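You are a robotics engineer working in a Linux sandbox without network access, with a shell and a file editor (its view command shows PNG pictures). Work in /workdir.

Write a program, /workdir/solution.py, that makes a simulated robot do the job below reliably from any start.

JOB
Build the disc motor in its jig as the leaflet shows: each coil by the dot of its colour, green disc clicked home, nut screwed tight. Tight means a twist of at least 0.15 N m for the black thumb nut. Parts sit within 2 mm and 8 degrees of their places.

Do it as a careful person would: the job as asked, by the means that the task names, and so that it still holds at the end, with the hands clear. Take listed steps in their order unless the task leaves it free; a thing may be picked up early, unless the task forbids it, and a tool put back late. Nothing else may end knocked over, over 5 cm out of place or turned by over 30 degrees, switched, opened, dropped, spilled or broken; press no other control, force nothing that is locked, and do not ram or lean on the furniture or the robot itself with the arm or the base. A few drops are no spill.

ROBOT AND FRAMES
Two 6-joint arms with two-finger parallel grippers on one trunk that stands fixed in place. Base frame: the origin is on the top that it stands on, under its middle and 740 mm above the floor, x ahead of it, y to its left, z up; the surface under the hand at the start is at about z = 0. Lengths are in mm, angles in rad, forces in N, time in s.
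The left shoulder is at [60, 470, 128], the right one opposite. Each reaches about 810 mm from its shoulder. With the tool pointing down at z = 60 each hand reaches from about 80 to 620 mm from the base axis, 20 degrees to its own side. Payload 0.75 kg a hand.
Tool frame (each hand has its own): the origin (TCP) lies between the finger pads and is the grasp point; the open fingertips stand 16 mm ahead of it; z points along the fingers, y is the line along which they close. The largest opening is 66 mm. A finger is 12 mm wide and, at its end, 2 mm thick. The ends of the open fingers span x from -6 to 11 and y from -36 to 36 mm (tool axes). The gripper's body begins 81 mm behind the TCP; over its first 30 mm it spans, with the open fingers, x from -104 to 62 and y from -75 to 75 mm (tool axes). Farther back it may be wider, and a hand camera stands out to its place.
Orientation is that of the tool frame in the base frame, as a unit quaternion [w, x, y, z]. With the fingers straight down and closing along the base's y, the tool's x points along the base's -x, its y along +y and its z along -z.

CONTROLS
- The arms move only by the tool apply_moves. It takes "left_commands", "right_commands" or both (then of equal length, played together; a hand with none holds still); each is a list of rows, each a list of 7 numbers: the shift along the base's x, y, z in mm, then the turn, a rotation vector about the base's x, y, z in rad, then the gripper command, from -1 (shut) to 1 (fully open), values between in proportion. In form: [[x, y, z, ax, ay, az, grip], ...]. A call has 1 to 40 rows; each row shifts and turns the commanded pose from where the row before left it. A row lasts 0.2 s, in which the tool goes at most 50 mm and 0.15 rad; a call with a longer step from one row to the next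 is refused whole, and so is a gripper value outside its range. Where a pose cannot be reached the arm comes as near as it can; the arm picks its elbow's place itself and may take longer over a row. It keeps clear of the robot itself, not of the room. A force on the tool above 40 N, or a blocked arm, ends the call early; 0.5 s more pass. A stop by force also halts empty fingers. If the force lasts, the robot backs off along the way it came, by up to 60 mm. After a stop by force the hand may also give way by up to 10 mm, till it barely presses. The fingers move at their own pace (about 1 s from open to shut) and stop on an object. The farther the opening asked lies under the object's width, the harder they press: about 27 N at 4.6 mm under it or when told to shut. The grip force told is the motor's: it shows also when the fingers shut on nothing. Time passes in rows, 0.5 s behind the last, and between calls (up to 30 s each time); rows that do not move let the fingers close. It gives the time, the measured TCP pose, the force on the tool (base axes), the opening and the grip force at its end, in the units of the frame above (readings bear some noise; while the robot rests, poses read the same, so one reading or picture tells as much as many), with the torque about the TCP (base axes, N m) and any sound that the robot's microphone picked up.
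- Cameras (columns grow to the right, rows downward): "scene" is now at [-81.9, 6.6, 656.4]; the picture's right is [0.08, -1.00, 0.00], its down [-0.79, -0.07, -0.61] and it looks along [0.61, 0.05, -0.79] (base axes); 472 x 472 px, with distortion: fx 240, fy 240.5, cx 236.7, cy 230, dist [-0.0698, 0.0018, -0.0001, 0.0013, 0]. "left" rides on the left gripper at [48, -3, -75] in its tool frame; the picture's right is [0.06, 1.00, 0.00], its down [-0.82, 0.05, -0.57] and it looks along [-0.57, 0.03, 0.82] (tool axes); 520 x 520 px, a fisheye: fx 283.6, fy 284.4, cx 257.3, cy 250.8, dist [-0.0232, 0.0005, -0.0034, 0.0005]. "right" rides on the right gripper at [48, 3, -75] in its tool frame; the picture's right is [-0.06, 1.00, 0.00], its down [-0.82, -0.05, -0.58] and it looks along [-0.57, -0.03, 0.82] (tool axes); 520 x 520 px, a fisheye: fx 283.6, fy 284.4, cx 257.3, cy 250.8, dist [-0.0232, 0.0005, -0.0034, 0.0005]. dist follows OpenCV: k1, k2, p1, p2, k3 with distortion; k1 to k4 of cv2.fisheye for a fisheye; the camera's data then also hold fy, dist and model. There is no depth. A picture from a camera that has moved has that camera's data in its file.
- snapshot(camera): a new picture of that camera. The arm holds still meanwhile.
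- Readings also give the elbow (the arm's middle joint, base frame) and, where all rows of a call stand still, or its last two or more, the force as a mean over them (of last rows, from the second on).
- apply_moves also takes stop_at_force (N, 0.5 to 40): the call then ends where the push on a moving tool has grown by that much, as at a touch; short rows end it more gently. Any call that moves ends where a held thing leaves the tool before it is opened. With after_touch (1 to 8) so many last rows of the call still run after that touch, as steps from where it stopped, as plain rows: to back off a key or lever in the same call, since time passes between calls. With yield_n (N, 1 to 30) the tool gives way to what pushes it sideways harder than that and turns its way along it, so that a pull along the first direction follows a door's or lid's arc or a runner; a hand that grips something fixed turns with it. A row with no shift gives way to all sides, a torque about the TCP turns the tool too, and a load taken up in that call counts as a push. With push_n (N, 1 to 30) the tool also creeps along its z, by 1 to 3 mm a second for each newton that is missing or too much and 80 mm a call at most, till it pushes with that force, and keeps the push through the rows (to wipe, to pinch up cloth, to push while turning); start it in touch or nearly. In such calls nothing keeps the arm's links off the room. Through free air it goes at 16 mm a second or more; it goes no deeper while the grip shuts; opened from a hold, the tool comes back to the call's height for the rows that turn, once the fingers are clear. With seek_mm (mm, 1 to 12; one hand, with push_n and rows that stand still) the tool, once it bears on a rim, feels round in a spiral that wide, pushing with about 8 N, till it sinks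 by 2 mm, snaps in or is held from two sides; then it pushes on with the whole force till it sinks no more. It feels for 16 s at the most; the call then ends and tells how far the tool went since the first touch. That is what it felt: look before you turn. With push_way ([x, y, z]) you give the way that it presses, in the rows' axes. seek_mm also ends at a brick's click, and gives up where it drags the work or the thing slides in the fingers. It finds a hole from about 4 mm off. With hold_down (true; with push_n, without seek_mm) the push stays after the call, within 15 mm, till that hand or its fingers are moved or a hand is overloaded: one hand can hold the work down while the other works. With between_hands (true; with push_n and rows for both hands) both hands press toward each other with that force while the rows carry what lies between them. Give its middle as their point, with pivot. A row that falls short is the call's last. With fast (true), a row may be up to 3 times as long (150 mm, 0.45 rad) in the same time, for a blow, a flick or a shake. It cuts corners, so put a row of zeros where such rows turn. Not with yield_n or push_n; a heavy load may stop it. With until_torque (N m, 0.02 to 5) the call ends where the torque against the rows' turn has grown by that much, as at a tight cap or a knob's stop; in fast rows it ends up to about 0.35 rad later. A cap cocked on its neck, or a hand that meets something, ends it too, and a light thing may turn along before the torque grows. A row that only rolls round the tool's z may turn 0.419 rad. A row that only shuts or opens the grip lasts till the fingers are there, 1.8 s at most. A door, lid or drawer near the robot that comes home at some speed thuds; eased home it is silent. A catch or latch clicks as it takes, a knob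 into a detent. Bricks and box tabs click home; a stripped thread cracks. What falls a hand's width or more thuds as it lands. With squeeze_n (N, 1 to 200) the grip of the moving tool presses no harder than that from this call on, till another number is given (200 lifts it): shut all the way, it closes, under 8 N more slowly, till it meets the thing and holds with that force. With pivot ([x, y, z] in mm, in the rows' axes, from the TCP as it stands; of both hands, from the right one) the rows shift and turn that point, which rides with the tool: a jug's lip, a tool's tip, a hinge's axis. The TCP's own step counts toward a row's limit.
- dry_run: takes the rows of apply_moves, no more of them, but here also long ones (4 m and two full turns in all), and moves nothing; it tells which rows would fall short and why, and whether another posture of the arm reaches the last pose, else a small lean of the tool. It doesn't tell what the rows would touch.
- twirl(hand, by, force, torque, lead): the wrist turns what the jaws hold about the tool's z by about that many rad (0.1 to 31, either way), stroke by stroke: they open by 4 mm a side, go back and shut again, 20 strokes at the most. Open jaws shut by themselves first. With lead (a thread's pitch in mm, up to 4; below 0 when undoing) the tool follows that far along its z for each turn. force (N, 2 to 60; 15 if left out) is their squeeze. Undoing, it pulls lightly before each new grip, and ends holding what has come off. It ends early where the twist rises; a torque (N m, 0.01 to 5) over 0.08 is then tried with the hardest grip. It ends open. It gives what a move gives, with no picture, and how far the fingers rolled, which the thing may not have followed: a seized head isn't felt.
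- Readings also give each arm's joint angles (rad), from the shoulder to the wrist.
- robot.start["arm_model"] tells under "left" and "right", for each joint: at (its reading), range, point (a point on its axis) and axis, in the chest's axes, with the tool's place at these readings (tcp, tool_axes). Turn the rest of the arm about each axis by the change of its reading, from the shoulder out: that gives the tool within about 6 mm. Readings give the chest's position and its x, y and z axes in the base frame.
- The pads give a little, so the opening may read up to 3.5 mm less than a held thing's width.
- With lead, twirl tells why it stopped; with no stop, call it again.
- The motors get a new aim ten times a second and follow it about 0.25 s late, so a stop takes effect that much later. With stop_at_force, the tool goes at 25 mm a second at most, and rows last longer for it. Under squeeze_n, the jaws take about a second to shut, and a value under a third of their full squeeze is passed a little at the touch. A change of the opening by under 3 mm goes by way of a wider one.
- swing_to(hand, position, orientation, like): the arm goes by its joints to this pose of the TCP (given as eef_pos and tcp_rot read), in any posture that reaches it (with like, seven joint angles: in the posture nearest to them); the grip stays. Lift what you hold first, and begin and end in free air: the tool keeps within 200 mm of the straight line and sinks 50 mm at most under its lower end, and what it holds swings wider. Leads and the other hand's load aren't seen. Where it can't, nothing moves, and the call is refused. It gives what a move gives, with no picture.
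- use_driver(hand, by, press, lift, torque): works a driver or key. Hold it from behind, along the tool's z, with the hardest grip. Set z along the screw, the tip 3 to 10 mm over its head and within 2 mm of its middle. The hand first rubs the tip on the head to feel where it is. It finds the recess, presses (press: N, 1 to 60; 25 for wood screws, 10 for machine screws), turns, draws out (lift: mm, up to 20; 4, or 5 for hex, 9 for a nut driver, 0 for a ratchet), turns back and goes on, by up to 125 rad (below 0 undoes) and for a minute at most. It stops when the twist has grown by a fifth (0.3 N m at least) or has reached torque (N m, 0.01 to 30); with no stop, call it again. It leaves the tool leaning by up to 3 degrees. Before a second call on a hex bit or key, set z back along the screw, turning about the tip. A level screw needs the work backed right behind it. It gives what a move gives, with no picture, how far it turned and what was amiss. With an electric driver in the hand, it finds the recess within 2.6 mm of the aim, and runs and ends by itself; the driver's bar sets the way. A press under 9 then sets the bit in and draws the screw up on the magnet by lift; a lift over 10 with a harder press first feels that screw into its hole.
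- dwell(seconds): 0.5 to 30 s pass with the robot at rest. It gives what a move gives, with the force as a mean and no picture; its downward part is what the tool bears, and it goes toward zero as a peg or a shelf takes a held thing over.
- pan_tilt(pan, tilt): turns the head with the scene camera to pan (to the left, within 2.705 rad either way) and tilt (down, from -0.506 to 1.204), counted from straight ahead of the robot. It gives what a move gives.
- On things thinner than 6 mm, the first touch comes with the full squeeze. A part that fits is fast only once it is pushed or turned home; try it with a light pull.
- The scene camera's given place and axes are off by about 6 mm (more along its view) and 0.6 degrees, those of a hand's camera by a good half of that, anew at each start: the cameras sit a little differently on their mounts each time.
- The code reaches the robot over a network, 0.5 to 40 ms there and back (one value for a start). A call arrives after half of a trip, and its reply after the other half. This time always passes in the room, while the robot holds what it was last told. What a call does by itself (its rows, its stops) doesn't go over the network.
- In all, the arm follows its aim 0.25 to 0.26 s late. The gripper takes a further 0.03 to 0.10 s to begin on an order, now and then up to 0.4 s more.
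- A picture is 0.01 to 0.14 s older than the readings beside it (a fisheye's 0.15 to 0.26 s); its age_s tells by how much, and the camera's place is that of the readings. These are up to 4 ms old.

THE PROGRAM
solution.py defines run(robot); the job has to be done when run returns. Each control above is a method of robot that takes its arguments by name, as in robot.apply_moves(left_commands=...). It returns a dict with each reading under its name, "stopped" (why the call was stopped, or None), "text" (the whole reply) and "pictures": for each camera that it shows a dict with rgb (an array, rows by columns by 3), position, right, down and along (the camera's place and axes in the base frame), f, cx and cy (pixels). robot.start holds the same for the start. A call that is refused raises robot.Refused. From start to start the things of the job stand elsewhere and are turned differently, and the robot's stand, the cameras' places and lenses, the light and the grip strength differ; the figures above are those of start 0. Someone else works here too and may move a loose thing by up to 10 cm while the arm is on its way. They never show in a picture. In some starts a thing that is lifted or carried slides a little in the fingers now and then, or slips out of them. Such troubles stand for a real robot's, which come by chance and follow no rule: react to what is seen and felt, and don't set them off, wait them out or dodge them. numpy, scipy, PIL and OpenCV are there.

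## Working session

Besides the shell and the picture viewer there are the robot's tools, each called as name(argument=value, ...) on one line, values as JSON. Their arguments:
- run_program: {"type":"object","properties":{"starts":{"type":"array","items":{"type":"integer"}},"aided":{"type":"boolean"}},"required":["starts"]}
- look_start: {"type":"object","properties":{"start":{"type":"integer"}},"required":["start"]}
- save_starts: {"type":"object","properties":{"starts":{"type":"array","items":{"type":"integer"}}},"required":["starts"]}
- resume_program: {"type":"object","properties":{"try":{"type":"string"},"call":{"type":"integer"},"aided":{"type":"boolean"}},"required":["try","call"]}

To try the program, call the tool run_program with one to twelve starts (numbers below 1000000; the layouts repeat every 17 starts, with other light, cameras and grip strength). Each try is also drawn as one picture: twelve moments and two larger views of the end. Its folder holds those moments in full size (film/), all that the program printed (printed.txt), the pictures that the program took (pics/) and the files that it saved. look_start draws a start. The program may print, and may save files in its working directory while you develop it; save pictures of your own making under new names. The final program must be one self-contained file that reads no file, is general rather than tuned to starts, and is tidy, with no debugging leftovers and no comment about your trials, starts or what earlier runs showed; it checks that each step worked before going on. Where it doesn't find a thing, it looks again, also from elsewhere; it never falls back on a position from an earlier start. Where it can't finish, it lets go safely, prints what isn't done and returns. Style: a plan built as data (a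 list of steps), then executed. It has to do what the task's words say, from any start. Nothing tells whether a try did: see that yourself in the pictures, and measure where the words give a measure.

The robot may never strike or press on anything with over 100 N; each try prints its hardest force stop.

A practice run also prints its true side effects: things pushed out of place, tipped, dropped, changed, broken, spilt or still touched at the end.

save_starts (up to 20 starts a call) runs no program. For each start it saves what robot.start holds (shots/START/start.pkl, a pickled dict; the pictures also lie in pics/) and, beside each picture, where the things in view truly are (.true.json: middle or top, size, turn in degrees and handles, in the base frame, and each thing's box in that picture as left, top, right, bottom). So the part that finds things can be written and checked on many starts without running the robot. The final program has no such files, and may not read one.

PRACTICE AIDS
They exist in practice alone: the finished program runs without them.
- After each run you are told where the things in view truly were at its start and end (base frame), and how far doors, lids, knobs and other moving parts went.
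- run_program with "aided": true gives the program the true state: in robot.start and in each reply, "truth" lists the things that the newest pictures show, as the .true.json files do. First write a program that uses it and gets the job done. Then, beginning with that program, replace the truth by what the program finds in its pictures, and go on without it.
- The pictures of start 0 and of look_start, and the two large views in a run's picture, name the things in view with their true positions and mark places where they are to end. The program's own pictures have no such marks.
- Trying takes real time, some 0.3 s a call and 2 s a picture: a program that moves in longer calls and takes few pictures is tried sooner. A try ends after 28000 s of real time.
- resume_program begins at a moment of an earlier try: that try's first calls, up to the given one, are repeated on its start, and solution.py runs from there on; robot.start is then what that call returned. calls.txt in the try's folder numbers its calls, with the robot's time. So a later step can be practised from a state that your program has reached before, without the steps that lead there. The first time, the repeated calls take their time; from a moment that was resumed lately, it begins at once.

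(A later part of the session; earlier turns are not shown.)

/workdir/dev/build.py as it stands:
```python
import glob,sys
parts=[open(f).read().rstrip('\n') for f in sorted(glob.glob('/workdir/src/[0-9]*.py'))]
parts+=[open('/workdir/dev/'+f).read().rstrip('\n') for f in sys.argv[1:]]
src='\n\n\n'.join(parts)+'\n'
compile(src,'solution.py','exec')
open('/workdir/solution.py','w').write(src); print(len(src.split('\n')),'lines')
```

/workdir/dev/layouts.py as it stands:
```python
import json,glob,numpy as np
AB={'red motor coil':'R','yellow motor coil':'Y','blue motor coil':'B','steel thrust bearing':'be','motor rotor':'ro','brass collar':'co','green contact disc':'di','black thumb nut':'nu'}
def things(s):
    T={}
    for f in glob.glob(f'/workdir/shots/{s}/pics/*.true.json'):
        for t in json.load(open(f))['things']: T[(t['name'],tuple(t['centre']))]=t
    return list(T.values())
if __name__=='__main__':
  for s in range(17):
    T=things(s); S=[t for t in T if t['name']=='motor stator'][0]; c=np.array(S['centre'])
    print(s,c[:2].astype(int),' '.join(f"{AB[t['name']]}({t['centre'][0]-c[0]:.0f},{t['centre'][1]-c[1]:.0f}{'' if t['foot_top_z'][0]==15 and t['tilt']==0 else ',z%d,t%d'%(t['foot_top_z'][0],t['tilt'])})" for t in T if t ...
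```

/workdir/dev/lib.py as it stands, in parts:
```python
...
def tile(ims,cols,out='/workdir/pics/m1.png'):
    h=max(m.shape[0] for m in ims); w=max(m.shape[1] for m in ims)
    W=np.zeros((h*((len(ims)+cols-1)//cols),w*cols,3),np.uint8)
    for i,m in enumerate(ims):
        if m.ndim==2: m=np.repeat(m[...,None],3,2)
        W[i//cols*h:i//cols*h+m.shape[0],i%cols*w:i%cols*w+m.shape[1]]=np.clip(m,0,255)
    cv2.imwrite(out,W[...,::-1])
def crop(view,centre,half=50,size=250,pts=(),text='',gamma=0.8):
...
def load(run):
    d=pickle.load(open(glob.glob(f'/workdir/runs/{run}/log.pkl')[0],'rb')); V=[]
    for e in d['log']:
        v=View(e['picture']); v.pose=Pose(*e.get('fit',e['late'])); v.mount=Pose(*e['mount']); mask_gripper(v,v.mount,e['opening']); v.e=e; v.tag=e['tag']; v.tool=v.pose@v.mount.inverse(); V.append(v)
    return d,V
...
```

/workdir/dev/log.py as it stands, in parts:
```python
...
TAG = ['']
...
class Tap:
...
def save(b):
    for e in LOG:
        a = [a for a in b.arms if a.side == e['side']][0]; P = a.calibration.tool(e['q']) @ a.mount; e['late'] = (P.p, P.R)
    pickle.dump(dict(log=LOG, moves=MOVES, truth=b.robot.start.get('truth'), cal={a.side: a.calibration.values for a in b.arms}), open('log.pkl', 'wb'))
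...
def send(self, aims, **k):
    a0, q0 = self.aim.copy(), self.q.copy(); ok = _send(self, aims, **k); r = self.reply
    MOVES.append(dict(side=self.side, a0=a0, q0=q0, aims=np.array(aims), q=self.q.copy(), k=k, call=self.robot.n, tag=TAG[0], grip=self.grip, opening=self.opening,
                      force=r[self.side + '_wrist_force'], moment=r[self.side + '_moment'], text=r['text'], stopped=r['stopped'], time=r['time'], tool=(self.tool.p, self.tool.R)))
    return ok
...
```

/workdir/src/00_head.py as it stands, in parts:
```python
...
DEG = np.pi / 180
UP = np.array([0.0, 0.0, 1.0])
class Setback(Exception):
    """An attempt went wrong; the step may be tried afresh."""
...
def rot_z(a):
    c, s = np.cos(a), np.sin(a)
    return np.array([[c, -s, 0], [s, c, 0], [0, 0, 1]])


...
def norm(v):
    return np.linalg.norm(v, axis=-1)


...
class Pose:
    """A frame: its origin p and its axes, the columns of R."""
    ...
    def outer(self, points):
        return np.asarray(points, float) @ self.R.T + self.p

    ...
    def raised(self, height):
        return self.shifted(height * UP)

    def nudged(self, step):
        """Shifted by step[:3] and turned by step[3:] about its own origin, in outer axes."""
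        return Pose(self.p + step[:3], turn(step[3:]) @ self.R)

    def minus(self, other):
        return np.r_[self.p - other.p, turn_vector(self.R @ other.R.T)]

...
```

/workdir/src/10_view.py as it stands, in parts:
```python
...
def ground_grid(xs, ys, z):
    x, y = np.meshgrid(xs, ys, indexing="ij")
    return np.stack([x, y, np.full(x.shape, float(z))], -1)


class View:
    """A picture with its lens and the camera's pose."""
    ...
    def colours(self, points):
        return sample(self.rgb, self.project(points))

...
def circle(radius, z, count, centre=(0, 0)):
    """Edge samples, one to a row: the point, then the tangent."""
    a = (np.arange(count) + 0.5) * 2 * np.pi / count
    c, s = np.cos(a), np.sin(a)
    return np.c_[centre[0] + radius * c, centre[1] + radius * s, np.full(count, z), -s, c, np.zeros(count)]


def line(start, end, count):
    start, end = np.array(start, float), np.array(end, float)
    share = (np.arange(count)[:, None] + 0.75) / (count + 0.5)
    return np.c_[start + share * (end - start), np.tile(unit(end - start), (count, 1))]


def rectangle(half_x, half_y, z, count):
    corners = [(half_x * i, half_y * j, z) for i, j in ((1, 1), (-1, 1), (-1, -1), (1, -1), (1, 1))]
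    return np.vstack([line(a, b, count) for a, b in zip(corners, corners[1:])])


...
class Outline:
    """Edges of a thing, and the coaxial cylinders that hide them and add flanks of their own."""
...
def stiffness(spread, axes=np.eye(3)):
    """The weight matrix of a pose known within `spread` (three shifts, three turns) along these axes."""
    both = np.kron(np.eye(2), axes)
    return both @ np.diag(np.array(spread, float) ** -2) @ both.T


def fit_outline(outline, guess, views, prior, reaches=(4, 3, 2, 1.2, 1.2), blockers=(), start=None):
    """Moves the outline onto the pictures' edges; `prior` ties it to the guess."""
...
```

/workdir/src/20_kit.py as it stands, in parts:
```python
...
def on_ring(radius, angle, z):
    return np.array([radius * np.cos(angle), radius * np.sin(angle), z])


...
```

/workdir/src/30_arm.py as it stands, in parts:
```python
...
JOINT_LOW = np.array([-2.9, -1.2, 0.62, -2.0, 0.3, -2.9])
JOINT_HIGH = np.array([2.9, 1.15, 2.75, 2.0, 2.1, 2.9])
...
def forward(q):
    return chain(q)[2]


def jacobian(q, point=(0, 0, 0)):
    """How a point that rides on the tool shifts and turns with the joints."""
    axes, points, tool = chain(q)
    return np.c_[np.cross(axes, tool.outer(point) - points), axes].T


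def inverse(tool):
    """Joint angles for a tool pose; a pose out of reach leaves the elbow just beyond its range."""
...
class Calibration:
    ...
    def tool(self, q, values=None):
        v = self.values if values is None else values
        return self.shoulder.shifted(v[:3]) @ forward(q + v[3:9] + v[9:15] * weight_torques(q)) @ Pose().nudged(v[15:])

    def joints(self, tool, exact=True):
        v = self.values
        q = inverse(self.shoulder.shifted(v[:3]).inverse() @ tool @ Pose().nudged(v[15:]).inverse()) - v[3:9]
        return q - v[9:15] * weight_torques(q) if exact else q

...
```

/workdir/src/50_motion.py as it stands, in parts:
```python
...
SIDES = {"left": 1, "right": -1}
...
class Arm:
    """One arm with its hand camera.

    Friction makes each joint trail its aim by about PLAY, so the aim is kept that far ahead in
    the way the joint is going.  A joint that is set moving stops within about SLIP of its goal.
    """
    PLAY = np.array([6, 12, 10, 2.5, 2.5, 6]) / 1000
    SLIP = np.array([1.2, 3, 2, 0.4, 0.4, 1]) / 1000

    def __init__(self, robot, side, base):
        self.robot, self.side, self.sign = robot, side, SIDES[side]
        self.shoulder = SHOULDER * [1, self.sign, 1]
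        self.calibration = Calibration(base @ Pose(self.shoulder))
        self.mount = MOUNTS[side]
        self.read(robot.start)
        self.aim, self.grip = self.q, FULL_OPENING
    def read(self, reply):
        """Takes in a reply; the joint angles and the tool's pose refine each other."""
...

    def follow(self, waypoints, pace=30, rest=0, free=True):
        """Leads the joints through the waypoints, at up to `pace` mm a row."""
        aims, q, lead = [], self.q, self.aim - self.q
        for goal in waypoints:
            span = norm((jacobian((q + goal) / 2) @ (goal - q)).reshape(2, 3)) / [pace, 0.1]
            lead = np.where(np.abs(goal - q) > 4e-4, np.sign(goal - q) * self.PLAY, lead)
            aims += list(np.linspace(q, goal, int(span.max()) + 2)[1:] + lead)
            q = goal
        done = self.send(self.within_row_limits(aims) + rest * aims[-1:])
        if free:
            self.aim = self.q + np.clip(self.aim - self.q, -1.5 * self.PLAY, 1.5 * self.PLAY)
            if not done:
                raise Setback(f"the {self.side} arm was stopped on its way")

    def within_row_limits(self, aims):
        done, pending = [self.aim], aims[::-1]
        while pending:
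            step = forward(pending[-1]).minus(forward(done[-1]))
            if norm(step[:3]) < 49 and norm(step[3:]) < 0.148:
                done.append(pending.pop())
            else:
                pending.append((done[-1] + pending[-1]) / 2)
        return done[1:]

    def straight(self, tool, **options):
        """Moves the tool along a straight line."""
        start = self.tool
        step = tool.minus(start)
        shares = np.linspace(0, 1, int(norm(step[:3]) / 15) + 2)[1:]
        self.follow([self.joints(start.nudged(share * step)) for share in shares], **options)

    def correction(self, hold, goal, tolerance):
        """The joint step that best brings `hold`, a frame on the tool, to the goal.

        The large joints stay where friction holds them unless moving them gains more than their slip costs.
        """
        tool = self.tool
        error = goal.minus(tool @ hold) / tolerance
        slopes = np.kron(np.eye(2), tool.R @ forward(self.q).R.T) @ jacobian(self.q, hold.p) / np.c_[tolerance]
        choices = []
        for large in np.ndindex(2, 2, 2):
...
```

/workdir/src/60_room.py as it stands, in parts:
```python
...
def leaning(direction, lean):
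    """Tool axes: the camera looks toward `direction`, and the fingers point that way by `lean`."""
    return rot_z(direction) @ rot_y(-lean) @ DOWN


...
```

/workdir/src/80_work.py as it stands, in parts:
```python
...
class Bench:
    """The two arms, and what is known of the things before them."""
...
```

View /workdir/pics/m1.png

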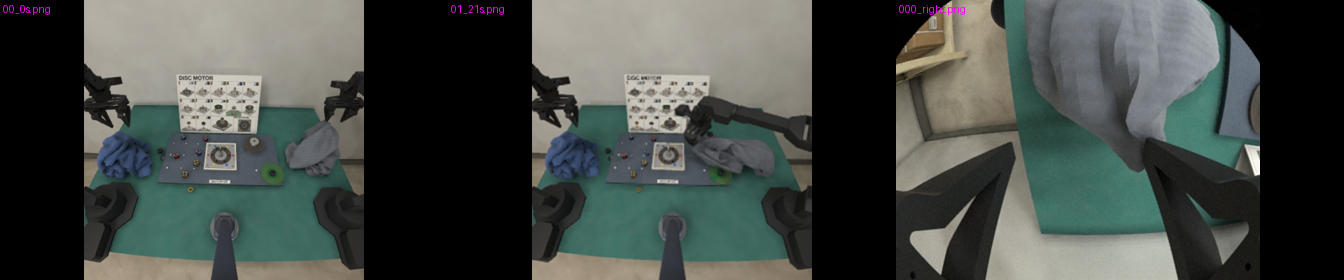

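```bash
cd /workdir/dev && python - <<'E'
from layouts import *
for s in range(17):
    T=things(s); c=np.array([t for t in T if t['name']=='motor stator'][0]['centre'])*[1,1,0]
    print(s,[(t['name'][:4],(t['centre']-c).astype(int).tolist(),t['top_z'],int(np.abs((t['corners']-c)[:,1]).min())) for t in T if 'shirt' in t['name']],[t['name'] for t in T if t['name'] not in AB and 'shirt' not in t['name'] and 'motor' not in t['name']])
E
cat > b4.py <<'E'
from lib import *
ims=[]
for s in (8,0,4):
    st=pickle.load(open(f'../shots/{s}/start.pkl','rb')); v=View(st['pictures']['scene'])
    ims.append(crop(v,[370,-440,120],70,400)[::-1,::-1])
    if s==8: ims.append(crop(View(st['pictures']['right']),[350,265],50,400)[::-1,::-1])
tile(ims,4)
E
python b4.py
```

```text
0 [('grey', [-21, -446, 46], 141.0, 329), ('blue', [-33, 463, 44], 145.0, 319)] []
1 [('blue', [-33, 463, 44], 145.0, 319), ('grey', [-21, -446, 46], 141.0, 329)] []
2 [('blue', [-34, 463, 44], 145.0, 319), ('grey', [-21, -446, 46], 141.0, 329)] []
3 [('blue', [-33, 462, 44], 143.0, 319)] []
4 [('blue', [-33, 463, 44], 144.0, 319)] []
5 [('blue', [-33, 463, 44], 145.0, 319)] []
6 [('blue', [-34, 463, 44], 145.0, 319)] []
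7 [('blue', [-33, 462, 44], 143.0, 319)] []
8 [('grey', [13, -445, 55], 192.0, 319), ('blue', [-33, 463, 44], 145.0, 319)] []
9 [('blue', [-33, 463, 44], 145.0, 319)] []
10 [('blue', [-34, 463, 44], 145.0, 319)] []
11 [('blue', [-33, 463, 44], 145.0, 319), ('grey', [-21, -446, 46], 141.0, 329)] []
12 [('blue', [-34, 463, 44], 145.0, 319)] []
13 [('blue', [-34, 463, 44], 145.0, 319)] []
14 [('blue', [-34, 463, 44], 145.0, 319)] []
15 [('blue', [-33, 463, 44], 145.0, 319)] []
16 [('blue', [-33, 463, 44], 145.0, 319)] []
```

View /workdir/pics/m1.png

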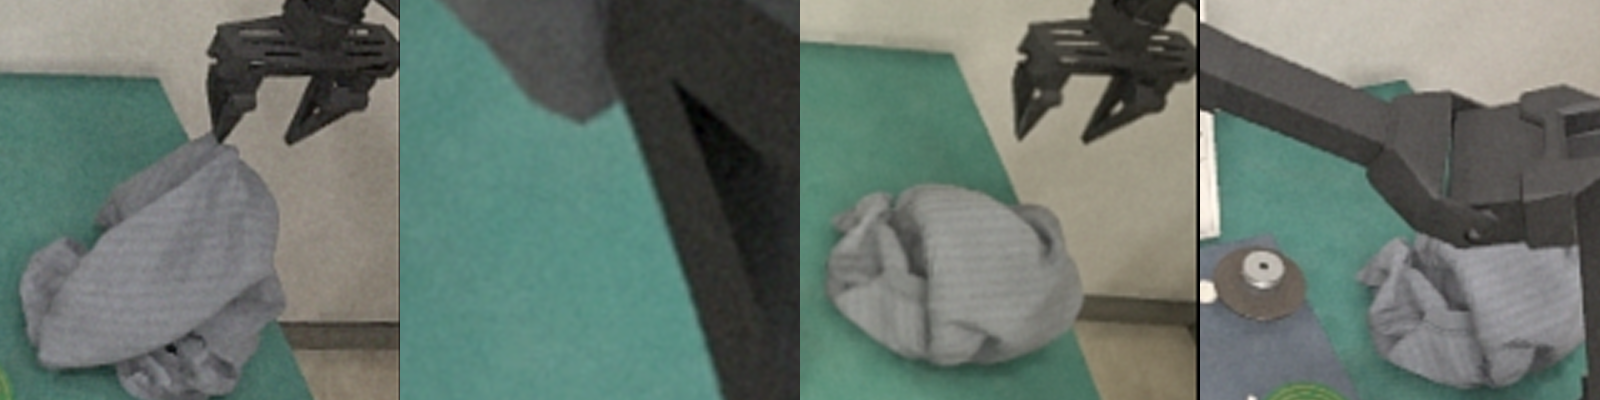

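```bash
cd /workdir/dev && cat > b5.py <<'E'
from lib import *
from scipy.optimize import least_squares
d=pickle.load(open(glob.glob('../runs/010*/log.pkl')[0],'rb'))
sets=[]
for r in (450,520,570):
    M=[m for m in d['moves'] if m['tag'] in(f'creep{r}',f'rand{r}')]; sets.append((np.array([m['aims'][-1] for m in M]),np.array([m['q'] for m in M])))
for f in glob.glob('../runs/007*/out.pkl'):
    o=pickle.load(open(f,'rb'))
    for h in SIDES:
        A=[];Q=[]
        for hh,t,q,rep in o:
            if hh==h and t=='rand':
                class R: start=rep
                A.append(q); Q.append(Arm(R,h,Pose()).q)
        sets.append((np.array(A),np.array(Q)))
pickle.dump(sets,open('sets.pkl','wb'))
def playfit(T,Q):
    out=[]
    for j in range(6):
        B,O=np.meshgrid(np.arange(0,16,.5)/1000,np.mean(T[:,j]-Q[:,j])+np.arange(-8,8,.5)/1000); x=Q[0,j]+0*B; e=0
        for t,q in zip(T[1:,j],Q[1:,j]): e=e+(np.clip(x,t-O-B,t-O+B)-q)**2; x=q
        k=e.argmin(); out.append((np.sqrt(e.flat[k]/len(T))*1000,B.flat[k]*1000))
    return np.array(out)
def dls(A,lam,w,tp,tr,n=30,sub=2):
    q=A[0].copy(); T=[]; prev=A[0]; W=np.array([1e-3]*3+[w]*3)
    for a in A:
        for s in range(1,sub+1):
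            P=forward(prev+(a-prev)*s/sub)
            for it in range(n):
                e=P.minus(forward(q))
                if norm(e[:3])<tp and norm(e[3:])<tr: break
                J=jacobian(q)*W[:,None]; q=q+J.T@np.linalg.solve(J@J.T+lam**2*np.eye(6),e*W)
        T.append(q); prev=a
    return np.array(T)
if __name__=='__main__':
    for A,Q in sets: r=playfit(A,Q); print(A[0,2].round(2),r[:,0],r[:,1])
    for lam,w in ((.01,1),(.05,1),(.03,.3),(.05,.1)):
      for tp,tr in ((.3,.002),(.5,.005),(1,.005),(1,.01),(.3,.01),(2,.02)):
        print(lam,w,tp,tr,np.mean([playfit(dls(A,lam,w,tp,tr),Q)[:,0] for A,Q in sets[1:4]],0))
E
python b5.py
```

```text
1.44 [1.13 1.33 3.   1.88 3.77 1.85] [ 5.5 14.  12.   2.   2.5  4. ]
1.0 [1.23 1.53 3.1  1.88 3.99 1.83] [ 5.  14.   9.5  2.   3.   5. ]
0.62 [1.09 2.67 7.49 1.85 6.74 1.34] [ 4.5 15.5  9.5  2.   3.5  4. ]
1.97 [1.87 1.52 2.37 1.99 3.24 3.02] [ 4.5 10.5  9.   3.   2.   5.5]
1.15 [1.37 1.54 5.05 2.   4.86 2.19] [ 5.  14.   7.5  2.5  2.5  5.5]
1.97 [1.58 1.52 1.82 2.42 2.64 3.15] [ 6.  11.   7.5  2.5  2.   6.5]
1.15 [1.36 1.98 3.11 2.06 3.55 1.99] [ 5.  12.5  7.   2.5  2.5  5. ]
0.01 1 0.3 0.002 [1.4  1.91 4.3  1.91 4.65 2.06]
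0.01 1 0.5 0.005 [1.4  1.91 4.3  1.91 4.66 2.06]
0.01 1 1 0.005 [1.4  1.91 4.31 1.91 4.66 2.06]
0.01 1 1 0.01 [1.4  1.91 4.31 2.08 4.67 2.06]
0.01 1 0.3 0.01 [1.4  1.91 4.3  1.91 4.65 2.06]
0.01 1 2 0.02 [1.4  1.9  4.3  2.29 4.72 2.59]
0.05 1 0.3 0.002 [1.4  1.89 4.27 1.91 4.65 2.06]
0.05 1 0.5 0.005 [1.4  1.89 4.26 1.91 4.65 2.05]
0.05 1 1 0.005 [1.4  1.89 4.26 1.91 4.65 2.05]
0.05 1 1 0.01 [1.4  1.89 4.25 1.99 4.66 2.05]
0.05 1 0.3 0.01 [1.4  1.89 4.27 1.91 4.65 2.06]
0.05 1 2 0.02 [1.4  1.88 4.26 2.22 4.7  2.59]
0.03 0.3 0.3 0.002 [1.4  1.89 4.26 1.9  4.64 2.05]
0.03 0.3 0.5 0.005 [1.4  1.89 4.27 1.9  4.64 2.05]
0.03 0.3 1 0.005 [1.4  1.89 4.27 1.91 4.65 2.05]
0.03 0.3 1 0.01 [1.4  1.89 4.27 2.07 4.66 2.05]
0.03 0.3 0.3 0.01 [1.4  1.89 4.26 1.9  4.64 2.05]
0.03 0.3 2 0.02 [1.4  1.88 4.26 2.28 4.71 2.59]
0.05 0.1 0.3 0.002 [1.39 1.9  4.3  1.9  4.7  1.99]
0.05 0.1 0.5 0.005 [1.41 1.86 4.32 1.96 4.91 1.93]
0.05 0.1 1 0.005 [1.41 1.85 4.31 1.97 4.92 1.93]
0.05 0.1 1 0.01 [1.44 1.88 4.34 2.09 4.94 2.04]
0.05 0.1 0.3 0.01 [1.44 1.89 4.34 2.   4.93 2.02]
0.05 0.1 2 0.02 [1.46 1.87 4.4  2.42 5.09 2.5 ]
```

```bash
cd /workdir/dev && cat > b6.py <<'E'
from b5 import *
def quick(T,Q,B=np.array([5,13,9,2.3,2.5,5])/1000):
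    O=np.mean(T-Q,0); return np.sqrt(np.mean((np.clip(Q[:-1],T[1:]-O-B,T[1:]-O+B)-Q[1:])**2,0))*1000
for A,Q in sets:
    P=np.array([forward(a).p for a in A]); Ji=np.array([np.linalg.inv(jacobian(a)) for a in A])
    print('base',quick(A,Q))
    for g in (.5,1,2):
        res=[]
        for o in np.ndindex(12,12,12):
            X=P/g+np.array(o)/12; T=A+np.einsum('nij,nj->ni',Ji[:,:,:3],(np.round(X)-X)*g); r=quick(T,Q); res.append((r[2]+r[4],o,r))
        b=min(res,key=lambda x:x[0]); print('  ',g,b[1],b[2])
E
python b6.py
```

```text
base [1.38 1.68 3.39 1.89 3.78 1.9 ]
   0.5 (3, 2, 5) [1.37 1.72 3.17 1.89 3.75 1.93]
   1 (8, 4, 3) [1.45 1.73 3.19 1.89 3.65 1.94]
   2 (10, 11, 9) [1.51 1.61 3.16 1.88 3.71 2.08]
base [1.34 2.06 3.16 1.93 4.02 1.84]
   0.5 (10, 4, 2) [1.35 2.03 2.97 1.93 3.96 1.84]
   1 (8, 5, 3) [1.39 1.92 2.8  1.93 4.03 1.85]
   2 (1, 11, 5) [1.58 2.25 3.29 1.94 4.18 1.91]
base [1.12 3.46 7.55 1.88 6.84 1.4 ]
   0.5 (1, 9, 3) [1.14 3.21 7.32 1.88 6.77 1.39]
   1 (4, 7, 6) [1.14 3.27 7.34 1.88 6.48 1.4 ]
   2 (5, 0, 6) [1.21 2.82 7.73 1.88 6.66 1.42]
base [1.89 1.91 2.45 2.03 3.28 3.08]
   0.5 (1, 10, 1) [1.87 1.93 2.36 2.03 3.29 3.09]
   1 (0, 2, 11) [1.93 2.   2.36 2.03 3.26 3.13]
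   2 (9, 10, 2) [2.16 1.84 2.39 2.03 3.47 3.59]
base [1.38 1.6  5.21 2.   4.88 2.22]
   0.5 (0, 6, 9) [1.42 1.62 5.03 2.   4.78 2.23]
   1 (10, 6, 7) [1.36 1.61 4.82 2.   4.64 2.25]
   2 (6, 1, 7) [1.71 2.14 5.21 1.99 4.8  2.27]
base [1.76 1.84 2.16 2.44 2.7  3.36]
   0.5 (1, 9, 8) [1.79 1.86 2.09 2.44 2.65 3.36]
   1 (1, 0, 7) [1.79 1.9  2.05 2.44 2.75 3.49]
   2 (5, 7, 7) [2.   2.13 2.28 2.43 3.04 3.46]
base [1.37 2.04 3.28 2.08 3.56 2.01]
   0.5 (9, 9, 7) [1.38 2.06 3.16 2.08 3.46 2.06]
   1 (11, 5, 7) [1.35 1.95 3.23 2.08 3.43 2.  ]
   2 (3, 0, 2) [1.54 1.76 3.5  2.08 3.53 2.22]
```

```bash
cd /workdir/dev && cat > b7.py <<'E'
from lib import *
d=pickle.load(open(glob.glob('../runs/010*/log.pkl')[0],'rb'))
f=lambda a:' '.join(f'{x:4.0f}' for x in a)
for r in (450,520,570):
    M=[m for m in d['moves'] if m['tag'] in(f'creep{r}',f'rand{r}')]
    S=np.array([m['aims'][-1]-m['q'] for m in M])*1000; S-=S.mean(0)
    T=np.array([-(jacobian(m['q']).T@np.r_[np.array(m['force'])/1000,m['moment']]) for m in M])
    print(r,'corr',[round(np.corrcoef(S[:,j],T[:,j])[0,1],2) for j in range(6)],'kp',np.array([np.polyfit(S[:,j],T[:,j],1)[0]*1000 for j in range(6)]),'sd',T.std(0),'mean',T.mean(0))
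    if r==570:
        for m,s,t in list(zip(M,S,T))[2:60]:
            if abs(m['aims'][-1]-m['a0']).max()>0: print(m['call'],len(m['aims']),f((m['aims'][-1]-m['a0'])[[0,1,2,4]]*1000),'|',np.round(forward(m['aims'][-1]).p-forward(m['a0']).p,1),'|dq',f((m['q']-m['q0'])[[1,2,4]]*1000),'|s',f(s[[1,2,4]]),'|t',f(t[[1,2,4]]*100))
E
python b7.py
```

```text
450 corr [np.float64(0.51), np.float64(0.42), np.float64(0.75), np.float64(-0.06), np.float64(0.0), np.float64(0.46)] kp [35.29 28.06 83.76 -2.94  0.29  5.6 ] sd [0.28 0.59 0.95 0.12 0.55 0.04] mean [ 0.18 -0.35 -0.49  0.08 -0.22 -0.08]
520 corr [np.float64(0.4), np.float64(0.21), np.float64(0.41), np.float64(0.3), np.float64(0.43), np.float64(0.51)] kp [29.19 15.34 65.98 13.58 72.11  6.34] sd [0.27 0.61 1.05 0.11 0.76 0.04] mean [ 0.09 -0.26 -0.34  0.05 -0.19 -0.05]
570 corr [np.float64(0.14), np.float64(-0.09), np.float64(0.05), np.float64(0.1), np.float64(0.47), np.float64(0.44)] kp [13.54 -7.87  7.57  4.58 76.41  5.67] sd [0.29 0.86 1.36 0.11 1.21 0.04] mean [ 0.1  -0.33 -0.35  0.06 -0.23 -0.05]
281 1    0    0  -30    0 | [3.  4.3 9.1] |dq    3  -24   -4 |s    8  -12    4 |t -111 -202 -175
284 1    0    0   30    0 | [-3.  -4.3 -9.1] |dq    1   12   -0 |s    7    9    3 |t   79   97   66
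287 1    0    0  -30    0 | [3.  4.3 9.1] |dq    4  -30   14 |s    3    9  -11 |t -157 -251 -211
290 1    0    0    0   15 | [-1.7 -2.5 -0.1] |dq   -0    6   -3 |s    3    4    7 |t   44  106  101
293 1    0    0    0  -15 | [1.7 2.5 0.1] |dq    1   -0   -1 |s    2    2   -7 |t -125 -172 -134
296 1    0    0    0   -5 | [0.6 0.8 0. ] |dq   -0    0  -13 |s    3    2    1 |t   14   51   51
299 1    0    0    0   -5 | [0.6 0.8 0. ] |dq    0   -0    2 |s    3    2   -6 |t  -87 -149 -128
302 1    0    0    0    0 | [-1.6  1.1  0. ] |dq    1    2   -9 |s    2    1    3 |t  120  158  116
305 1    0    0    0    0 | [ 1.6 -1.1 -0. ] |dq   -0   -0    5 |s    3   -1   -1 |t  -79  -81  -50
308 1    0  -30    0    0 | [ 0.3  0.5 17.3] |dq   -8   -2    1 |s  -19    1   -3 |t  -56   41   87
311 1    0   30    0    0 | [ -0.3  -0.5 -17.3] |dq    3   -0   -2 |s    9    1   -1 |t -120 -214 -188
314 1   -1   10    0   -2 | [ 3.7 -2.5 -5.5] |dq   11   -8    5 |s    3   15  -14 |t -137 -252 -228
315 1  -12    8    0    1 | [ 7.2 -5.8 -4.3] |dq    1   15  -11 |s   10    1   -2 |t -114 -194 -166
316 3    1   -0    0    0 | [-1.1  0.8  0.2] |dq    1   -1    2 |s    8    2   -4 |t -102 -192 -173
317 1    1   -2    7    0 | [-1.7 -0.3 -1.2] |dq    0    7   -8 |s    6    3    4 |t   -2  -35  -41
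318 1   -4   -4   -1    8 | [ 1.8 -2.8  2.8] |dq    1   -1   15 |s    1    4   -4 |t -174 -234 -176
319 1    4   -1   10   -6 | [-1.9  0.8 -2.3] |dq   -0    0   -7 |s    1   13   -3 |t   66   85   63
320 1    1   -1   -4   36 | [-4.7 -4.6  1.7] |dq    0    3   30 |s   -0    6    3 |t  -42  -25   -2
321 1    8   -1   -1   -4 | [-3.4  3.7  0.8] |dq   -1   -8    5 |s   -1   13   -6 |t  -18  -32  -29
322 3   -0   -8    2   -6 | [0.5 1.1 4.1] |dq    0   -2   -8 |s   -9   17   -5 |t   89  150  128
323 1   15   -1   15   -3 | [-8.7  3.6 -3.8] |dq   -0   25   -5 |s  -10    7   -3 |t -104  -43   14
324 1   -2   -1   -3   -2 | [1.  0.5 1.6] |dq   -0    2   -9 |s  -11    2    4 |t   68  125  109
325 3   -1    0    1   -7 | [ 2.   0.  -0.4] |dq   -0   -0    2 |s  -10    3   -5 |t  -21   -1   11
326 1    2    6   -3   -2 | [-1.2  1.6 -2.2] |dq    0   -0   -5 |s   -5    0   -1 |t   -8   58   74
327 1  -20    7   -2    6 | [ 8.6 -7.4 -3.3] |dq    0   15  -10 |s    2  -17   16 |t   73  186  178
328 1    1   -1   -2   -2 | [0.3 0.7 1.2] |dq   -1  -11   16 |s    2   -8   -2 |t  -87 -145 -121
329 1    1    5    1   -2 | [-0.7  0.4 -3.2] |dq   -0    5  -16 |s    7  -12   12 |t  116  154  112
330 1   -3   -9    4   -3 | [ 3.8 -2.4  4. ] |dq    0   -9   13 |s   -2    1   -4 |t  -57  -44  -20
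331 1    1    0    2    4 | [-4.   1.3 -0.9] |dq    0   -0   -4 |s   -2    3    5 |t   79  125  103
332 1    1    1   -9   -2 | [2.  1.1 2.5] |dq   -0    7  -10 |s   -1  -13   13 |t   17  121  138
333 1    4   -1   -2   -2 | [-1.8  2.1  0.9] |dq   -0    0   -1 |s   -1  -15   13 |t   92  177  155
334 1    0   -8   -2    3 | [-1.8  1.3  4.9] |dq   -2   -0    7 |s   -8  -16    9 |t   26   87   91
335 1   -9    0   -5   -4 | [ 4.9 -1.4  1.5] |dq   -0  -14   -1 |s   -7   -8    7 |t   44  175  187
336 1    1    7   -1   -1 | [-0.6  0.7 -3.6] |dq   -1    2    1 |s    1  -11    4 |t -165 -186 -122
337 1    1   -9   -1  -14 | [1.2 3.  5.7] |dq    0   -5   -9 |s   -9   -7   -0 |t -116  -51   10
```

```bash
cd /workdir && cat > dev/e3.py <<'E'
VERBOSE = False
def run(robot):
    b = Bench(Tap(robot))
    arm = Arm(b.robot, 'right', Pose()); b.arms = [arm]
    P = Pose(arm.root * [1, 1, 0] + on_ring(530, 55 * DEG, 170), leaning(50 * DEG, 0))
    def test(name, rows, n=12, **k):
        arm.follow([arm.joints(P.raised(20)), arm.joints(P)]); Q = []; X = []
        try:
            for i in range(n):
                s = (-1) ** i
                r = b.robot.apply_moves(right_commands=[[s * x for x in row] + [1] for row in rows], **k); arm.read(r); Q.append(arm.q); X.append(arm.tool.p @ rot_z(55 * DEG))
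            print(name, np.std(np.diff(Q[1:], axis=0), 0) * 707, np.std(np.diff(X[1:], axis=0), 0) * .707, 'drift', X[-1] - X[1], r['stopped'])
        except Exception as e: print(name, e)
    Z = [0] * 6
    test('zero', [Z])
    for d in (.001, .05, .2): test(f'tiny{d}', [[0, 0, d, 0, 0, 0]])
    test('tiny x4', 4 * [[0, 0, .05, 0, 0, 0]])
    test('tiny+zero', [[0, 0, .2, 0, 0, 0], Z, Z])
    test('roll', [[0, 0, 0, 0, 0, .002]])
    T = [[0, 0, .2, 0, 0, 0]]
    test('stopforce', T, stop_at_force=30)
    test('fast', T, fast=True)
    test('pivot', T, pivot=[0, 0, 1])
    test('both', T, left_commands=[Z + [1]])
    test('yield', T, yield_n=30)
    test('torque', [[0, 0, 0, 0, 0, .002]], until_torque=3)
    test('zero', [Z])
E
python dev/build.py log.py e3.py
```

```text
916 lines
```

run_program(starts=[3], aided=true)

```text
start 3: the program ran to its end; ended at 148 s after 182 calls; force stops 0; side effects: none; picture: runs/011_start3/film.png
truly, at the start (base frame, mm): red motor coil middle [423.0, -2.0, 25.0], turned -94.0 degrees; yellow motor coil middle [256.0, 116.0, 25.0], turned -70.0 degrees; blue motor coil middle [321.0, 32.0, 25.0], turned 96.0 degrees; red motor coil middle [312.0, 82.0, 25.0], turned 136.0 degrees; yellow motor coil middle [177.0, 46.0, 25.0], turned 142.0 degrees; blue motor coil middle [357.0, 137.0, 25.0], turned 31.0 degrees; steel thrust bearing middle [171.0, 114.0, 20.0], turned 27.0 degrees; motor rotor middle [378.0, -306.0, 32.0], turned -138.0 degrees; brass collar middle [215.0, -1.0, 20.0], turned -35.0 degrees; green contact disc middle [179.0, -284.0, 22.0], turned 101.0 degrees; black thumb nut middle [427.0, 172.0, 22.0], turned -147.0 degrees; motor stator middle [309.0, -75.0, 58.0],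 turned -90.0 degrees; motor board middle [309.0, -75.0, 12.0], turned -90.0 degrees; blue work shirt middle [276.0, 387.0, 44.0], its own corners (two of the hem, then the upper outer ends) [[183.0, 380.0, 3.0], [286.0, 405.0, 2.0], [195.0, 264.0, 12.0], [208.0, 447.0, 1.0]], the middle of its top edge [384.0, 356.0, 5.0], 12% lying open; motor leaflet middle [579.0, -51.0, 133.0], turned -92.0 degrees
truly, at the end (base frame, mm): red motor coil middle [423.0, -2.0, 25.0], turned -94.0 degrees; yellow motor coil middle [256.0, 116.0, 25.0], turned -70.0 degrees; blue motor coil middle [321.0, 32.0, 25.0], turned 96.0 degrees; red motor coil middle [312.0, 82.0, 25.0], turned 136.0 degrees; yellow motor coil middle [177.0, 46.0, 25.0], turned 142.0 degrees; blue motor coil middle [357.0, 137.0, 25.0], turned 31.0 degrees; steel thrust bearing middle [171.0, 114.0, 20.0], turned 27.0 degrees; motor rotor middle [378.0, -306.0, 32.0], turned -138.0 degrees; brass collar middle [215.0, -1.0, 20.0], turned -35.0 degrees; green contact disc middle [179.0, -284.0, 22.0], turned 101.0 degrees; black thumb nut middle [427.0, 172.0, 22.0], turned -147.0 degrees; motor stator middle [309.0, -75.0, 58.0], turned -90.0 degrees; motor board middle [309.0, -75.0, 12.0], turned -90.0 degrees; motor leaflet middle [579.0, -51.0, 133.0], turned -92.0 degrees; blue work shirt middle [276.0, 387.0, 44.0], its own corners (two of the hem, then the upper outer ends) [[183.0, 380.0, 3.0], [286.0, 405.0, 2.0], [195.0, 264.0, 12.0], [208.0, 447.0, 1.0]], the middle of its top edge [384.0, 356.0, 5.0], 12% lying open
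zero [0.1 0.1 0.3 0.  0.2 0. ] [0. 0. 0.] drift [-0.4  0.4  0.7] None
tiny0.001 [0.1 0.2 0.3 0.1 0.3 0. ] [0. 0. 0.] drift [-0.4  0.   1.2] None
tiny0.05 [0.2 0.2 1.6 0.1 1.6 0. ] [0.1 0.1 0.4] drift [-0.3  0.2  4.5] None
tiny0.2 [0.1 0.2 0.4 0.1 1.4 0. ] [0.3 0.1 0. ] drift [0.5 0.2 1. ] None
tiny x4 [0.2 1.  3.  0.1 3.1 0.2] [0.4 0.1 0.6] drift [-0.5  0.5  2.8] None
tiny+zero [0.1 0.2 0.7 0.1 1.2 0. ] [0.2 0.1 0.1] drift [-0.8  0.   3. ] None
roll [0.1 0.1 0.2 0.  0.1 0. ] [0. 0. 0.] drift [-0.3 -0.   0.9] None
stopforce [0.  0.1 0.5 0.1 0.9 0. ] [0.1 0.  0.1] drift [-0.1  0.   0.3] None
fast [0.1 1.3 2.7 0.1 1.3 0. ] [0.2 0.1 0.1] drift [-1.9  0.1  0.2] None
pivot [0.1 0.2 0.4 0.  1.3 0. ] [0.2 0.  0. ] drift [-0.6  0.3  1.2] None
both [0.1 0.2 0.9 0.1 0.9 0. ] [0.1 0.  0.3] drift [-0.   0.1 -0.8] None
yield [0.1 0.2 0.3 0.  0.2 0. ] [0. 0. 0.] drift [-0.6 -0.   1. ] None
torque [0.1 0.2 0.9 0.3 1.3 0.2] [0.1 0.  0.2] drift [ 0.2 -0.1  2.5] None
zero [0.1 0.2 0.3 0.  0.3 0. ] [0.1 0.  0. ] drift [-0.3 -0.1  0.8] None
```

```bash
cd /workdir && cat > dev/e3.py <<'E'
VERBOSE = False
def run(robot):
    b = Bench(Tap(robot)); rng = np.random.default_rng(1)
    arm = Arm(b.robot, 'right', Pose()); b.arms = [arm]
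    P = Pose(arm.root * [1, 1, 0] + on_ring(510, 55 * DEG, 160), leaning(50 * DEG, 0))
    try:
      for name, k in (('plain', {}), ('yield', dict(yield_n=30)), ('stop', dict(stop_at_force=35))):
        TAG[0] = ''; arm.follow([arm.joints(P.raised(20)), arm.joints(P)]); TAG[0] = name
        for j, d in ((4, 3),) * 5 + ((4, -3),) * 5 + ((2, 10),) * 3 + ((2, -10),) * 3:
            a = arm.aim.copy(); a[j] += d / 1000; arm.send([a], **k)
        q0 = arm.aim.copy(); q = q0
        for i in range(60):
            q = q0 + 0.9 * (q - q0) + rng.normal(0, 1, 6) * rng.choice([0, .004, .012], 6); arm.send([q], **k)
    except Exception: traceback.print_exc()
    save(b)
E
python dev/build.py log.py e3.py
```

```text
904 lines
```

run_program(starts=[3], aided=true)

```text
start 3: the program ran to its end; ended at 176 s after 231 calls; force stops 0; side effects: none; picture: runs/012_start3/film.png
truly, at the start (base frame, mm): red motor coil middle [423.0, -2.0, 25.0], turned -94.0 degrees; yellow motor coil middle [256.0, 116.0, 25.0], turned -70.0 degrees; blue motor coil middle [321.0, 32.0, 25.0], turned 96.0 degrees; red motor coil middle [312.0, 82.0, 25.0], turned 136.0 degrees; yellow motor coil middle [177.0, 46.0, 25.0], turned 142.0 degrees; blue motor coil middle [357.0, 137.0, 25.0], turned 31.0 degrees; steel thrust bearing middle [171.0, 114.0, 20.0], turned 27.0 degrees; motor rotor middle [378.0, -306.0, 32.0], turned -138.0 degrees; brass collar middle [215.0, -1.0, 20.0], turned -35.0 degrees; green contact disc middle [179.0, -284.0, 22.0], turned 101.0 degrees; black thumb nut middle [427.0, 172.0, 22.0], turned -147.0 degrees; motor stator middle [309.0, -75.0, 58.0], turned -90.0 degrees; motor board middle [309.0, -75.0, 12.0], turned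 -90.0 degrees; blue work shirt middle [276.0, 387.0, 44.0], its own corners (two of the hem, then the upper outer ends) [[183.0, 380.0, 3.0], [286.0, 405.0, 2.0], [195.0, 264.0, 12.0], [208.0, 447.0, 1.0]], the middle of its top edge [384.0, 356.0, 5.0], 12% lying open; motor leaflet middle [579.0, -51.0, 133.0], turned -92.0 degrees
truly, at the end (base frame, mm): red motor coil middle [423.0, -2.0, 25.0], turned -94.0 degrees; yellow motor coil middle [256.0, 116.0, 25.0], turned -70.0 degrees; blue motor coil middle [321.0, 32.0, 25.0], turned 96.0 degrees; red motor coil middle [312.0, 82.0, 25.0], turned 136.0 degrees; yellow motor coil middle [177.0, 46.0, 25.0], turned 142.0 degrees; blue motor coil middle [357.0, 137.0, 25.0], turned 31.0 degrees; steel thrust bearing middle [171.0, 114.0, 20.0], turned 27.0 degrees; motor rotor middle [378.0, -306.0, 32.0], turned -138.0 degrees; brass collar middle [215.0, -1.0, 20.0], turned -35.0 degrees; green contact disc middle [179.0, -284.0, 22.0], turned 101.0 degrees; black thumb nut middle [427.0, 172.0, 22.0], turned -147.0 degrees; motor stator middle [309.0, -75.0, 58.0], turned -90.0 degrees; motor board middle [309.0, -75.0, 12.0], turned -90.0 degrees; motor leaflet middle [579.0, -51.0, 133.0], turned -92.0 degrees; blue work shirt middle [276.0, 387.0, 44.0], its own corners (two of the hem, then the upper outer ends) [[183.0, 380.0, 3.0], [286.0, 405.0, 2.0], [195.0, 264.0, 12.0], [208.0, 447.0, 1.0]], the middle of its top edge [384.0, 356.0, 5.0], 12% lying open
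```

```bash
cd /workdir/dev && cat > b8.py <<'E'
from b5 import *
d=pickle.load(open(glob.glob('../runs/012*/log.pkl')[0],'rb'))
f=lambda a:' '.join(f'{x:5.1f}' for x in a)
for t in ('plain','yield','stop'):
    M=[m for m in d['moves'] if m['tag']==t]; A=np.array([m['aims'][-1] for m in M]); Q=np.array([m['q'] for m in M])
    r=playfit(A,Q); print(t,r[:,0],r[:,1],(M[-1]['time']-M[0]['time'])/len(M))
    for j in (2,4):
        print(' da',f([(m['aims'][-1]-m['a0'])[j]*1000 for m in M[:24]])); print(' dq',f([(m['q']-m['q0'])[j]*1000 for m in M[:24]]))
E
python b8.py
```

```text
plain [1.11 0.96 3.33 1.56 3.48 1.86] [ 4.5 13.5  6.5  3.   3.   5. ] 0.7223684210526317
 da   0.0   0.0   0.0   0.0   0.0   0.0   0.0   0.0   0.0   0.0  10.0  10.0  10.0 -10.0 -10.0 -10.0   0.0   6.6  -0.7   2.0  -0.1  -2.8  10.5  -1.5
 dq  15.6   0.2   0.2  -0.4   0.6  -0.2  -0.1  -0.2   0.1   0.1   0.1  12.2  10.7  -0.4  -8.3  -1.9  -0.3  -0.2   1.0  -2.5   0.0  -2.3   0.3   5.2
 da   3.0   3.0   3.0   3.0   3.0  -3.0  -3.0  -3.0  -3.0  -3.0   0.0   0.0   0.0   0.0   0.0   0.0   3.6  -1.0  -0.3  -4.7  -4.7   4.3   0.3   3.3
 dq -10.3  12.4  -1.6   1.8   1.8   0.0   0.0  -0.1 -11.0   0.3   0.1  -1.8  -1.5   3.0   4.3 -10.0   5.0  -1.3   4.1  -3.4  -4.0  -0.3   4.2  -3.6
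yield [0.74 1.25 2.67 1.58 3.41 1.51] [ 4.5 14.5  6.   2.   1.5  4. ] 0.7236842105263158
 da   0.0   0.0   0.0   0.0   0.0   0.0   0.0   0.0   0.0   0.0  10.0  10.0  10.0 -10.0 -10.0 -10.0   3.9  -0.4   0.6  -0.4  -0.4   3.1 -18.4   1.2
 dq   1.4   4.7   0.4   0.0   1.0   0.0  -0.1   3.5   0.1  -1.1  10.4   9.0   8.2  -0.4 -17.5  -4.7   0.1   0.1   0.1  -0.3   0.5  -0.2  -7.6  -5.4
 da   3.0   3.0   3.0   3.0   3.0  -3.0  -3.0  -3.0  -3.0  -3.0   0.0   0.0   0.0   0.0   0.0   0.0   0.0   0.0   3.6 -22.9   0.4 -30.9   5.0  11.9
 dq  -1.6  -1.8  12.8   0.1  -0.6   0.1   0.0 -12.1   0.2   2.3  -9.2   6.5  -0.9  -1.9   8.6  -4.1  -4.9  -1.8   5.5 -15.7  -3.7 -29.2   0.5  13.4
stop [0.95 1.17 4.12 1.65 4.03 1.32] [ 5.  14.   6.   2.5  4.5  6. ] 0.7789473684210528
 da   0.0   0.0   0.0   0.0   0.0   0.0   0.0   0.0   0.0   0.0  10.0  10.0  10.0 -10.0 -10.0 -10.0  -6.1   0.6  -2.4   0.8  16.3  -0.9  -0.8  -2.7
 dq   7.6   0.7  -0.2   2.0  -0.2   0.1   0.2  -0.0  -2.9  -1.0   9.1  10.8  12.0  -5.6  -6.0 -12.4 -23.0  -0.2  -0.2  -0.1   9.0   5.2   3.6  -0.9
 da   3.0   3.0   3.0   3.0   3.0  -3.0  -3.0  -3.0  -3.0  -3.0   0.0   0.0   0.0   0.0   0.0   0.0   0.0  -4.3   0.4   0.4  -9.1   1.3   1.5   3.6
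 dq  -3.8  -0.2   3.8   0.2   0.2   0.5   1.2   1.5   2.5  -6.3  -8.6   0.1   0.0   6.3  -3.0   3.3   9.9  -4.7  -2.4  -0.1 -11.8  -4.1  -0.6   8.3
```

```bash
cd /workdir && python - <<'E'
s=open('src/50_motion.py').read()
s=s.replace("PLAY = np.array([6, 12, 10, 2.5, 2.5, 6]) / 1000","PLAY = np.array([5, 13, 8.5, 2.3, 2.3, 5]) / 1000")
s=s.replace("SLIP = np.array([1.2, 3, 2, 0.4, 0.4, 1]) / 1000","SLIP = np.array([1.5, 3, 4, 0, 0, 0]) / 1000\n    STIFFNESS = np.array([43, 265, 227, 10, 37, 10]) * 1000.0")
i=s.index("    def follow(")
s=s[:i]+'''    def follow(self, waypoints, pace=30, rest=0, free=True):
        """Leads the joints through the waypoints, at up to `pace` mm a row.

        In free air, where the arm comes to rest also tells where its aim truly lies.
        """
        aims, q, lead, run = [], self.q, self.aim - self.q, np.zeros(6)
        for goal in waypoints:
            step = goal - q
            rows = norm((jacobian(q + step / 2) @ step).reshape(2, 3)) / [pace, 0.1]
            lead = np.where(np.abs(step) > 0.12 * self.PLAY, np.sign(step) * self.PLAY, lead)
            run = np.where(run * lead > 0, run, 0) + step
            aims += list(np.linspace(q, goal, int(rows.max()) + 2)[1:] + lead)
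            q = goal
        if not self.send(self.within_row_limits(aims) + rest * aims[-1:]):
            raise Setback(f"the {self.side} arm was stopped on its way")
        if free:
            lag = self.aim - self.q
            lag += 0.7 * (np.abs(run) > 0.04) * (lead - lag)
            self.aim = self.q + np.clip(lag, -self.PLAY - 0.008, self.PLAY + 0.008)

    def within_row_limits(self, aims):
        done, pending = [self.aim], aims[::-1]
        while pending:
            step = forward(pending[-1]).minus(forward(done[-1]))
            if norm(step[:3]) < 49 and norm(step[3:]) < 0.148:
                done.append(pending.pop())
            else:
                pending.append((done[-1] + pending[-1]) / 2)
        return done[1:]

    def straight(self, tool, **options):
        """Moves the tool along a straight line."""
        start = self.tool
        step = tool.minus(start)
        shares = np.linspace(0, 1, int(norm(step[:3]) / 15) + 2)[1:]
        path = [self.joints(start.nudged(share * step)) for share in shares]
        self.follow(np.clip(path, JOINT_LOW, JOINT_HIGH), **options)

    def slopes(self, hold):
        """How `hold`, a frame on the tool, moves with the joints."""
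        return np.kron(np.eye(2), self.tool.R @ forward(self.q).R.T) @ jacobian(self.q, hold.p)

    def correction(self, hold, goal, tolerance):
        """The joint step that best brings `hold` to the goal.

        The large joints stay where friction holds them unless moving them gains more than their slip costs.
        """
        error = goal.minus(self.tool @ hold) / tolerance
        slopes = self.slopes(hold) / np.c_[tolerance]
        choices = []
        for large in np.ndindex(2, 2, 2):
            used = slopes * [*large, 1, 1, 1]
            step = np.linalg.lstsq(used, error, rcond=None)[0]
            choices.append((np.sum((error - used @ step) ** 2) + np.sum((used * self.SLIP) ** 2), step))
        return min(choices, key=lambda choice: choice[0])[1]

    def settle(self, hold, goal, tolerance, rounds=8):
        """Corrects in free air till `hold` is near enough to the goal; each round asks a little less."""
        for count in range(rounds):
            if np.all(np.abs(goal.minus(self.tool @ hold)) < tolerance * (1 + 0.15 * count)):
                return
            self.follow([self.q + 0.8 * self.correction(hold, goal, tolerance)], pace=8)

    def sink(self, hold, depth):
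        """Lowers `hold` from the shoulder, so that it pushes straight down on whatever it meets."""
        step = np.linalg.lstsq(self.slopes(hold)[:3] * [0, 1, 0, 1, 1, 0], -depth * UP, rcond=None)[0]
        self.follow([self.q + step], pace=3, free=False)

    def press(self, hold, force):
        """Bears down with about this force (N) on what `hold` rests on; no force leaves the arm slack."""
        aim = self.q - force * self.slopes(hold)[2] / self.STIFFNESS
        self.send(self.within_row_limits(list(np.linspace(self.aim, aim, 4)[1:])))
'''
open('src/50_motion.py','w').write(s)
E
cd dev; cat > b9.py <<'E'
from lib import *
d,V=load('008_start0')
def ortho(v,P,z,half=17,res=.085):
    g=np.arange(half,-half,-res); X=P.outer(ground_grid(g,g,z))
    m=255*(v.colours(X)/255)**.6
    for t in np.arange(-15,16,5): k=int(round((half-t)/res)); m[k,::5]=(0,255,0); m[::5,k]=(0,255,0)
    return m
TOP=Outline(np.vstack([rectangle(12.3, 5.7, 19, 8), rectangle(3.9, 3.9, 19, 4),circle(3, 19, 8, (0, 8.7)), circle(3, 19, 8, (0, -8.7))]))
ims=[]
v=V[19]; P=Pose(on_ring(40,30*DEG,25),rot_z(30*DEG)); ims+=[ortho(v,P,19),ortho(v,P,1)]
v=V[22]; f=fit_outline(TOP,v.tool@Pose(*v.e['hold']),[v],stiffness([3,3,1,.02,.02,.1]),(8,6,4,3,2,1.2,1.2)); print(f.support,(v.tool.inverse()@f.pose).p,v.e['hold'][0]); ims+=[ortho(v,f.pose,19),ortho(v,f.pose,1)]
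tile(ims,4)
E
python b9.py
```

```text
0.6404790951768689 [ 1.62  0.18 16.7 ] [ 2.44 -0.   16.14]
```

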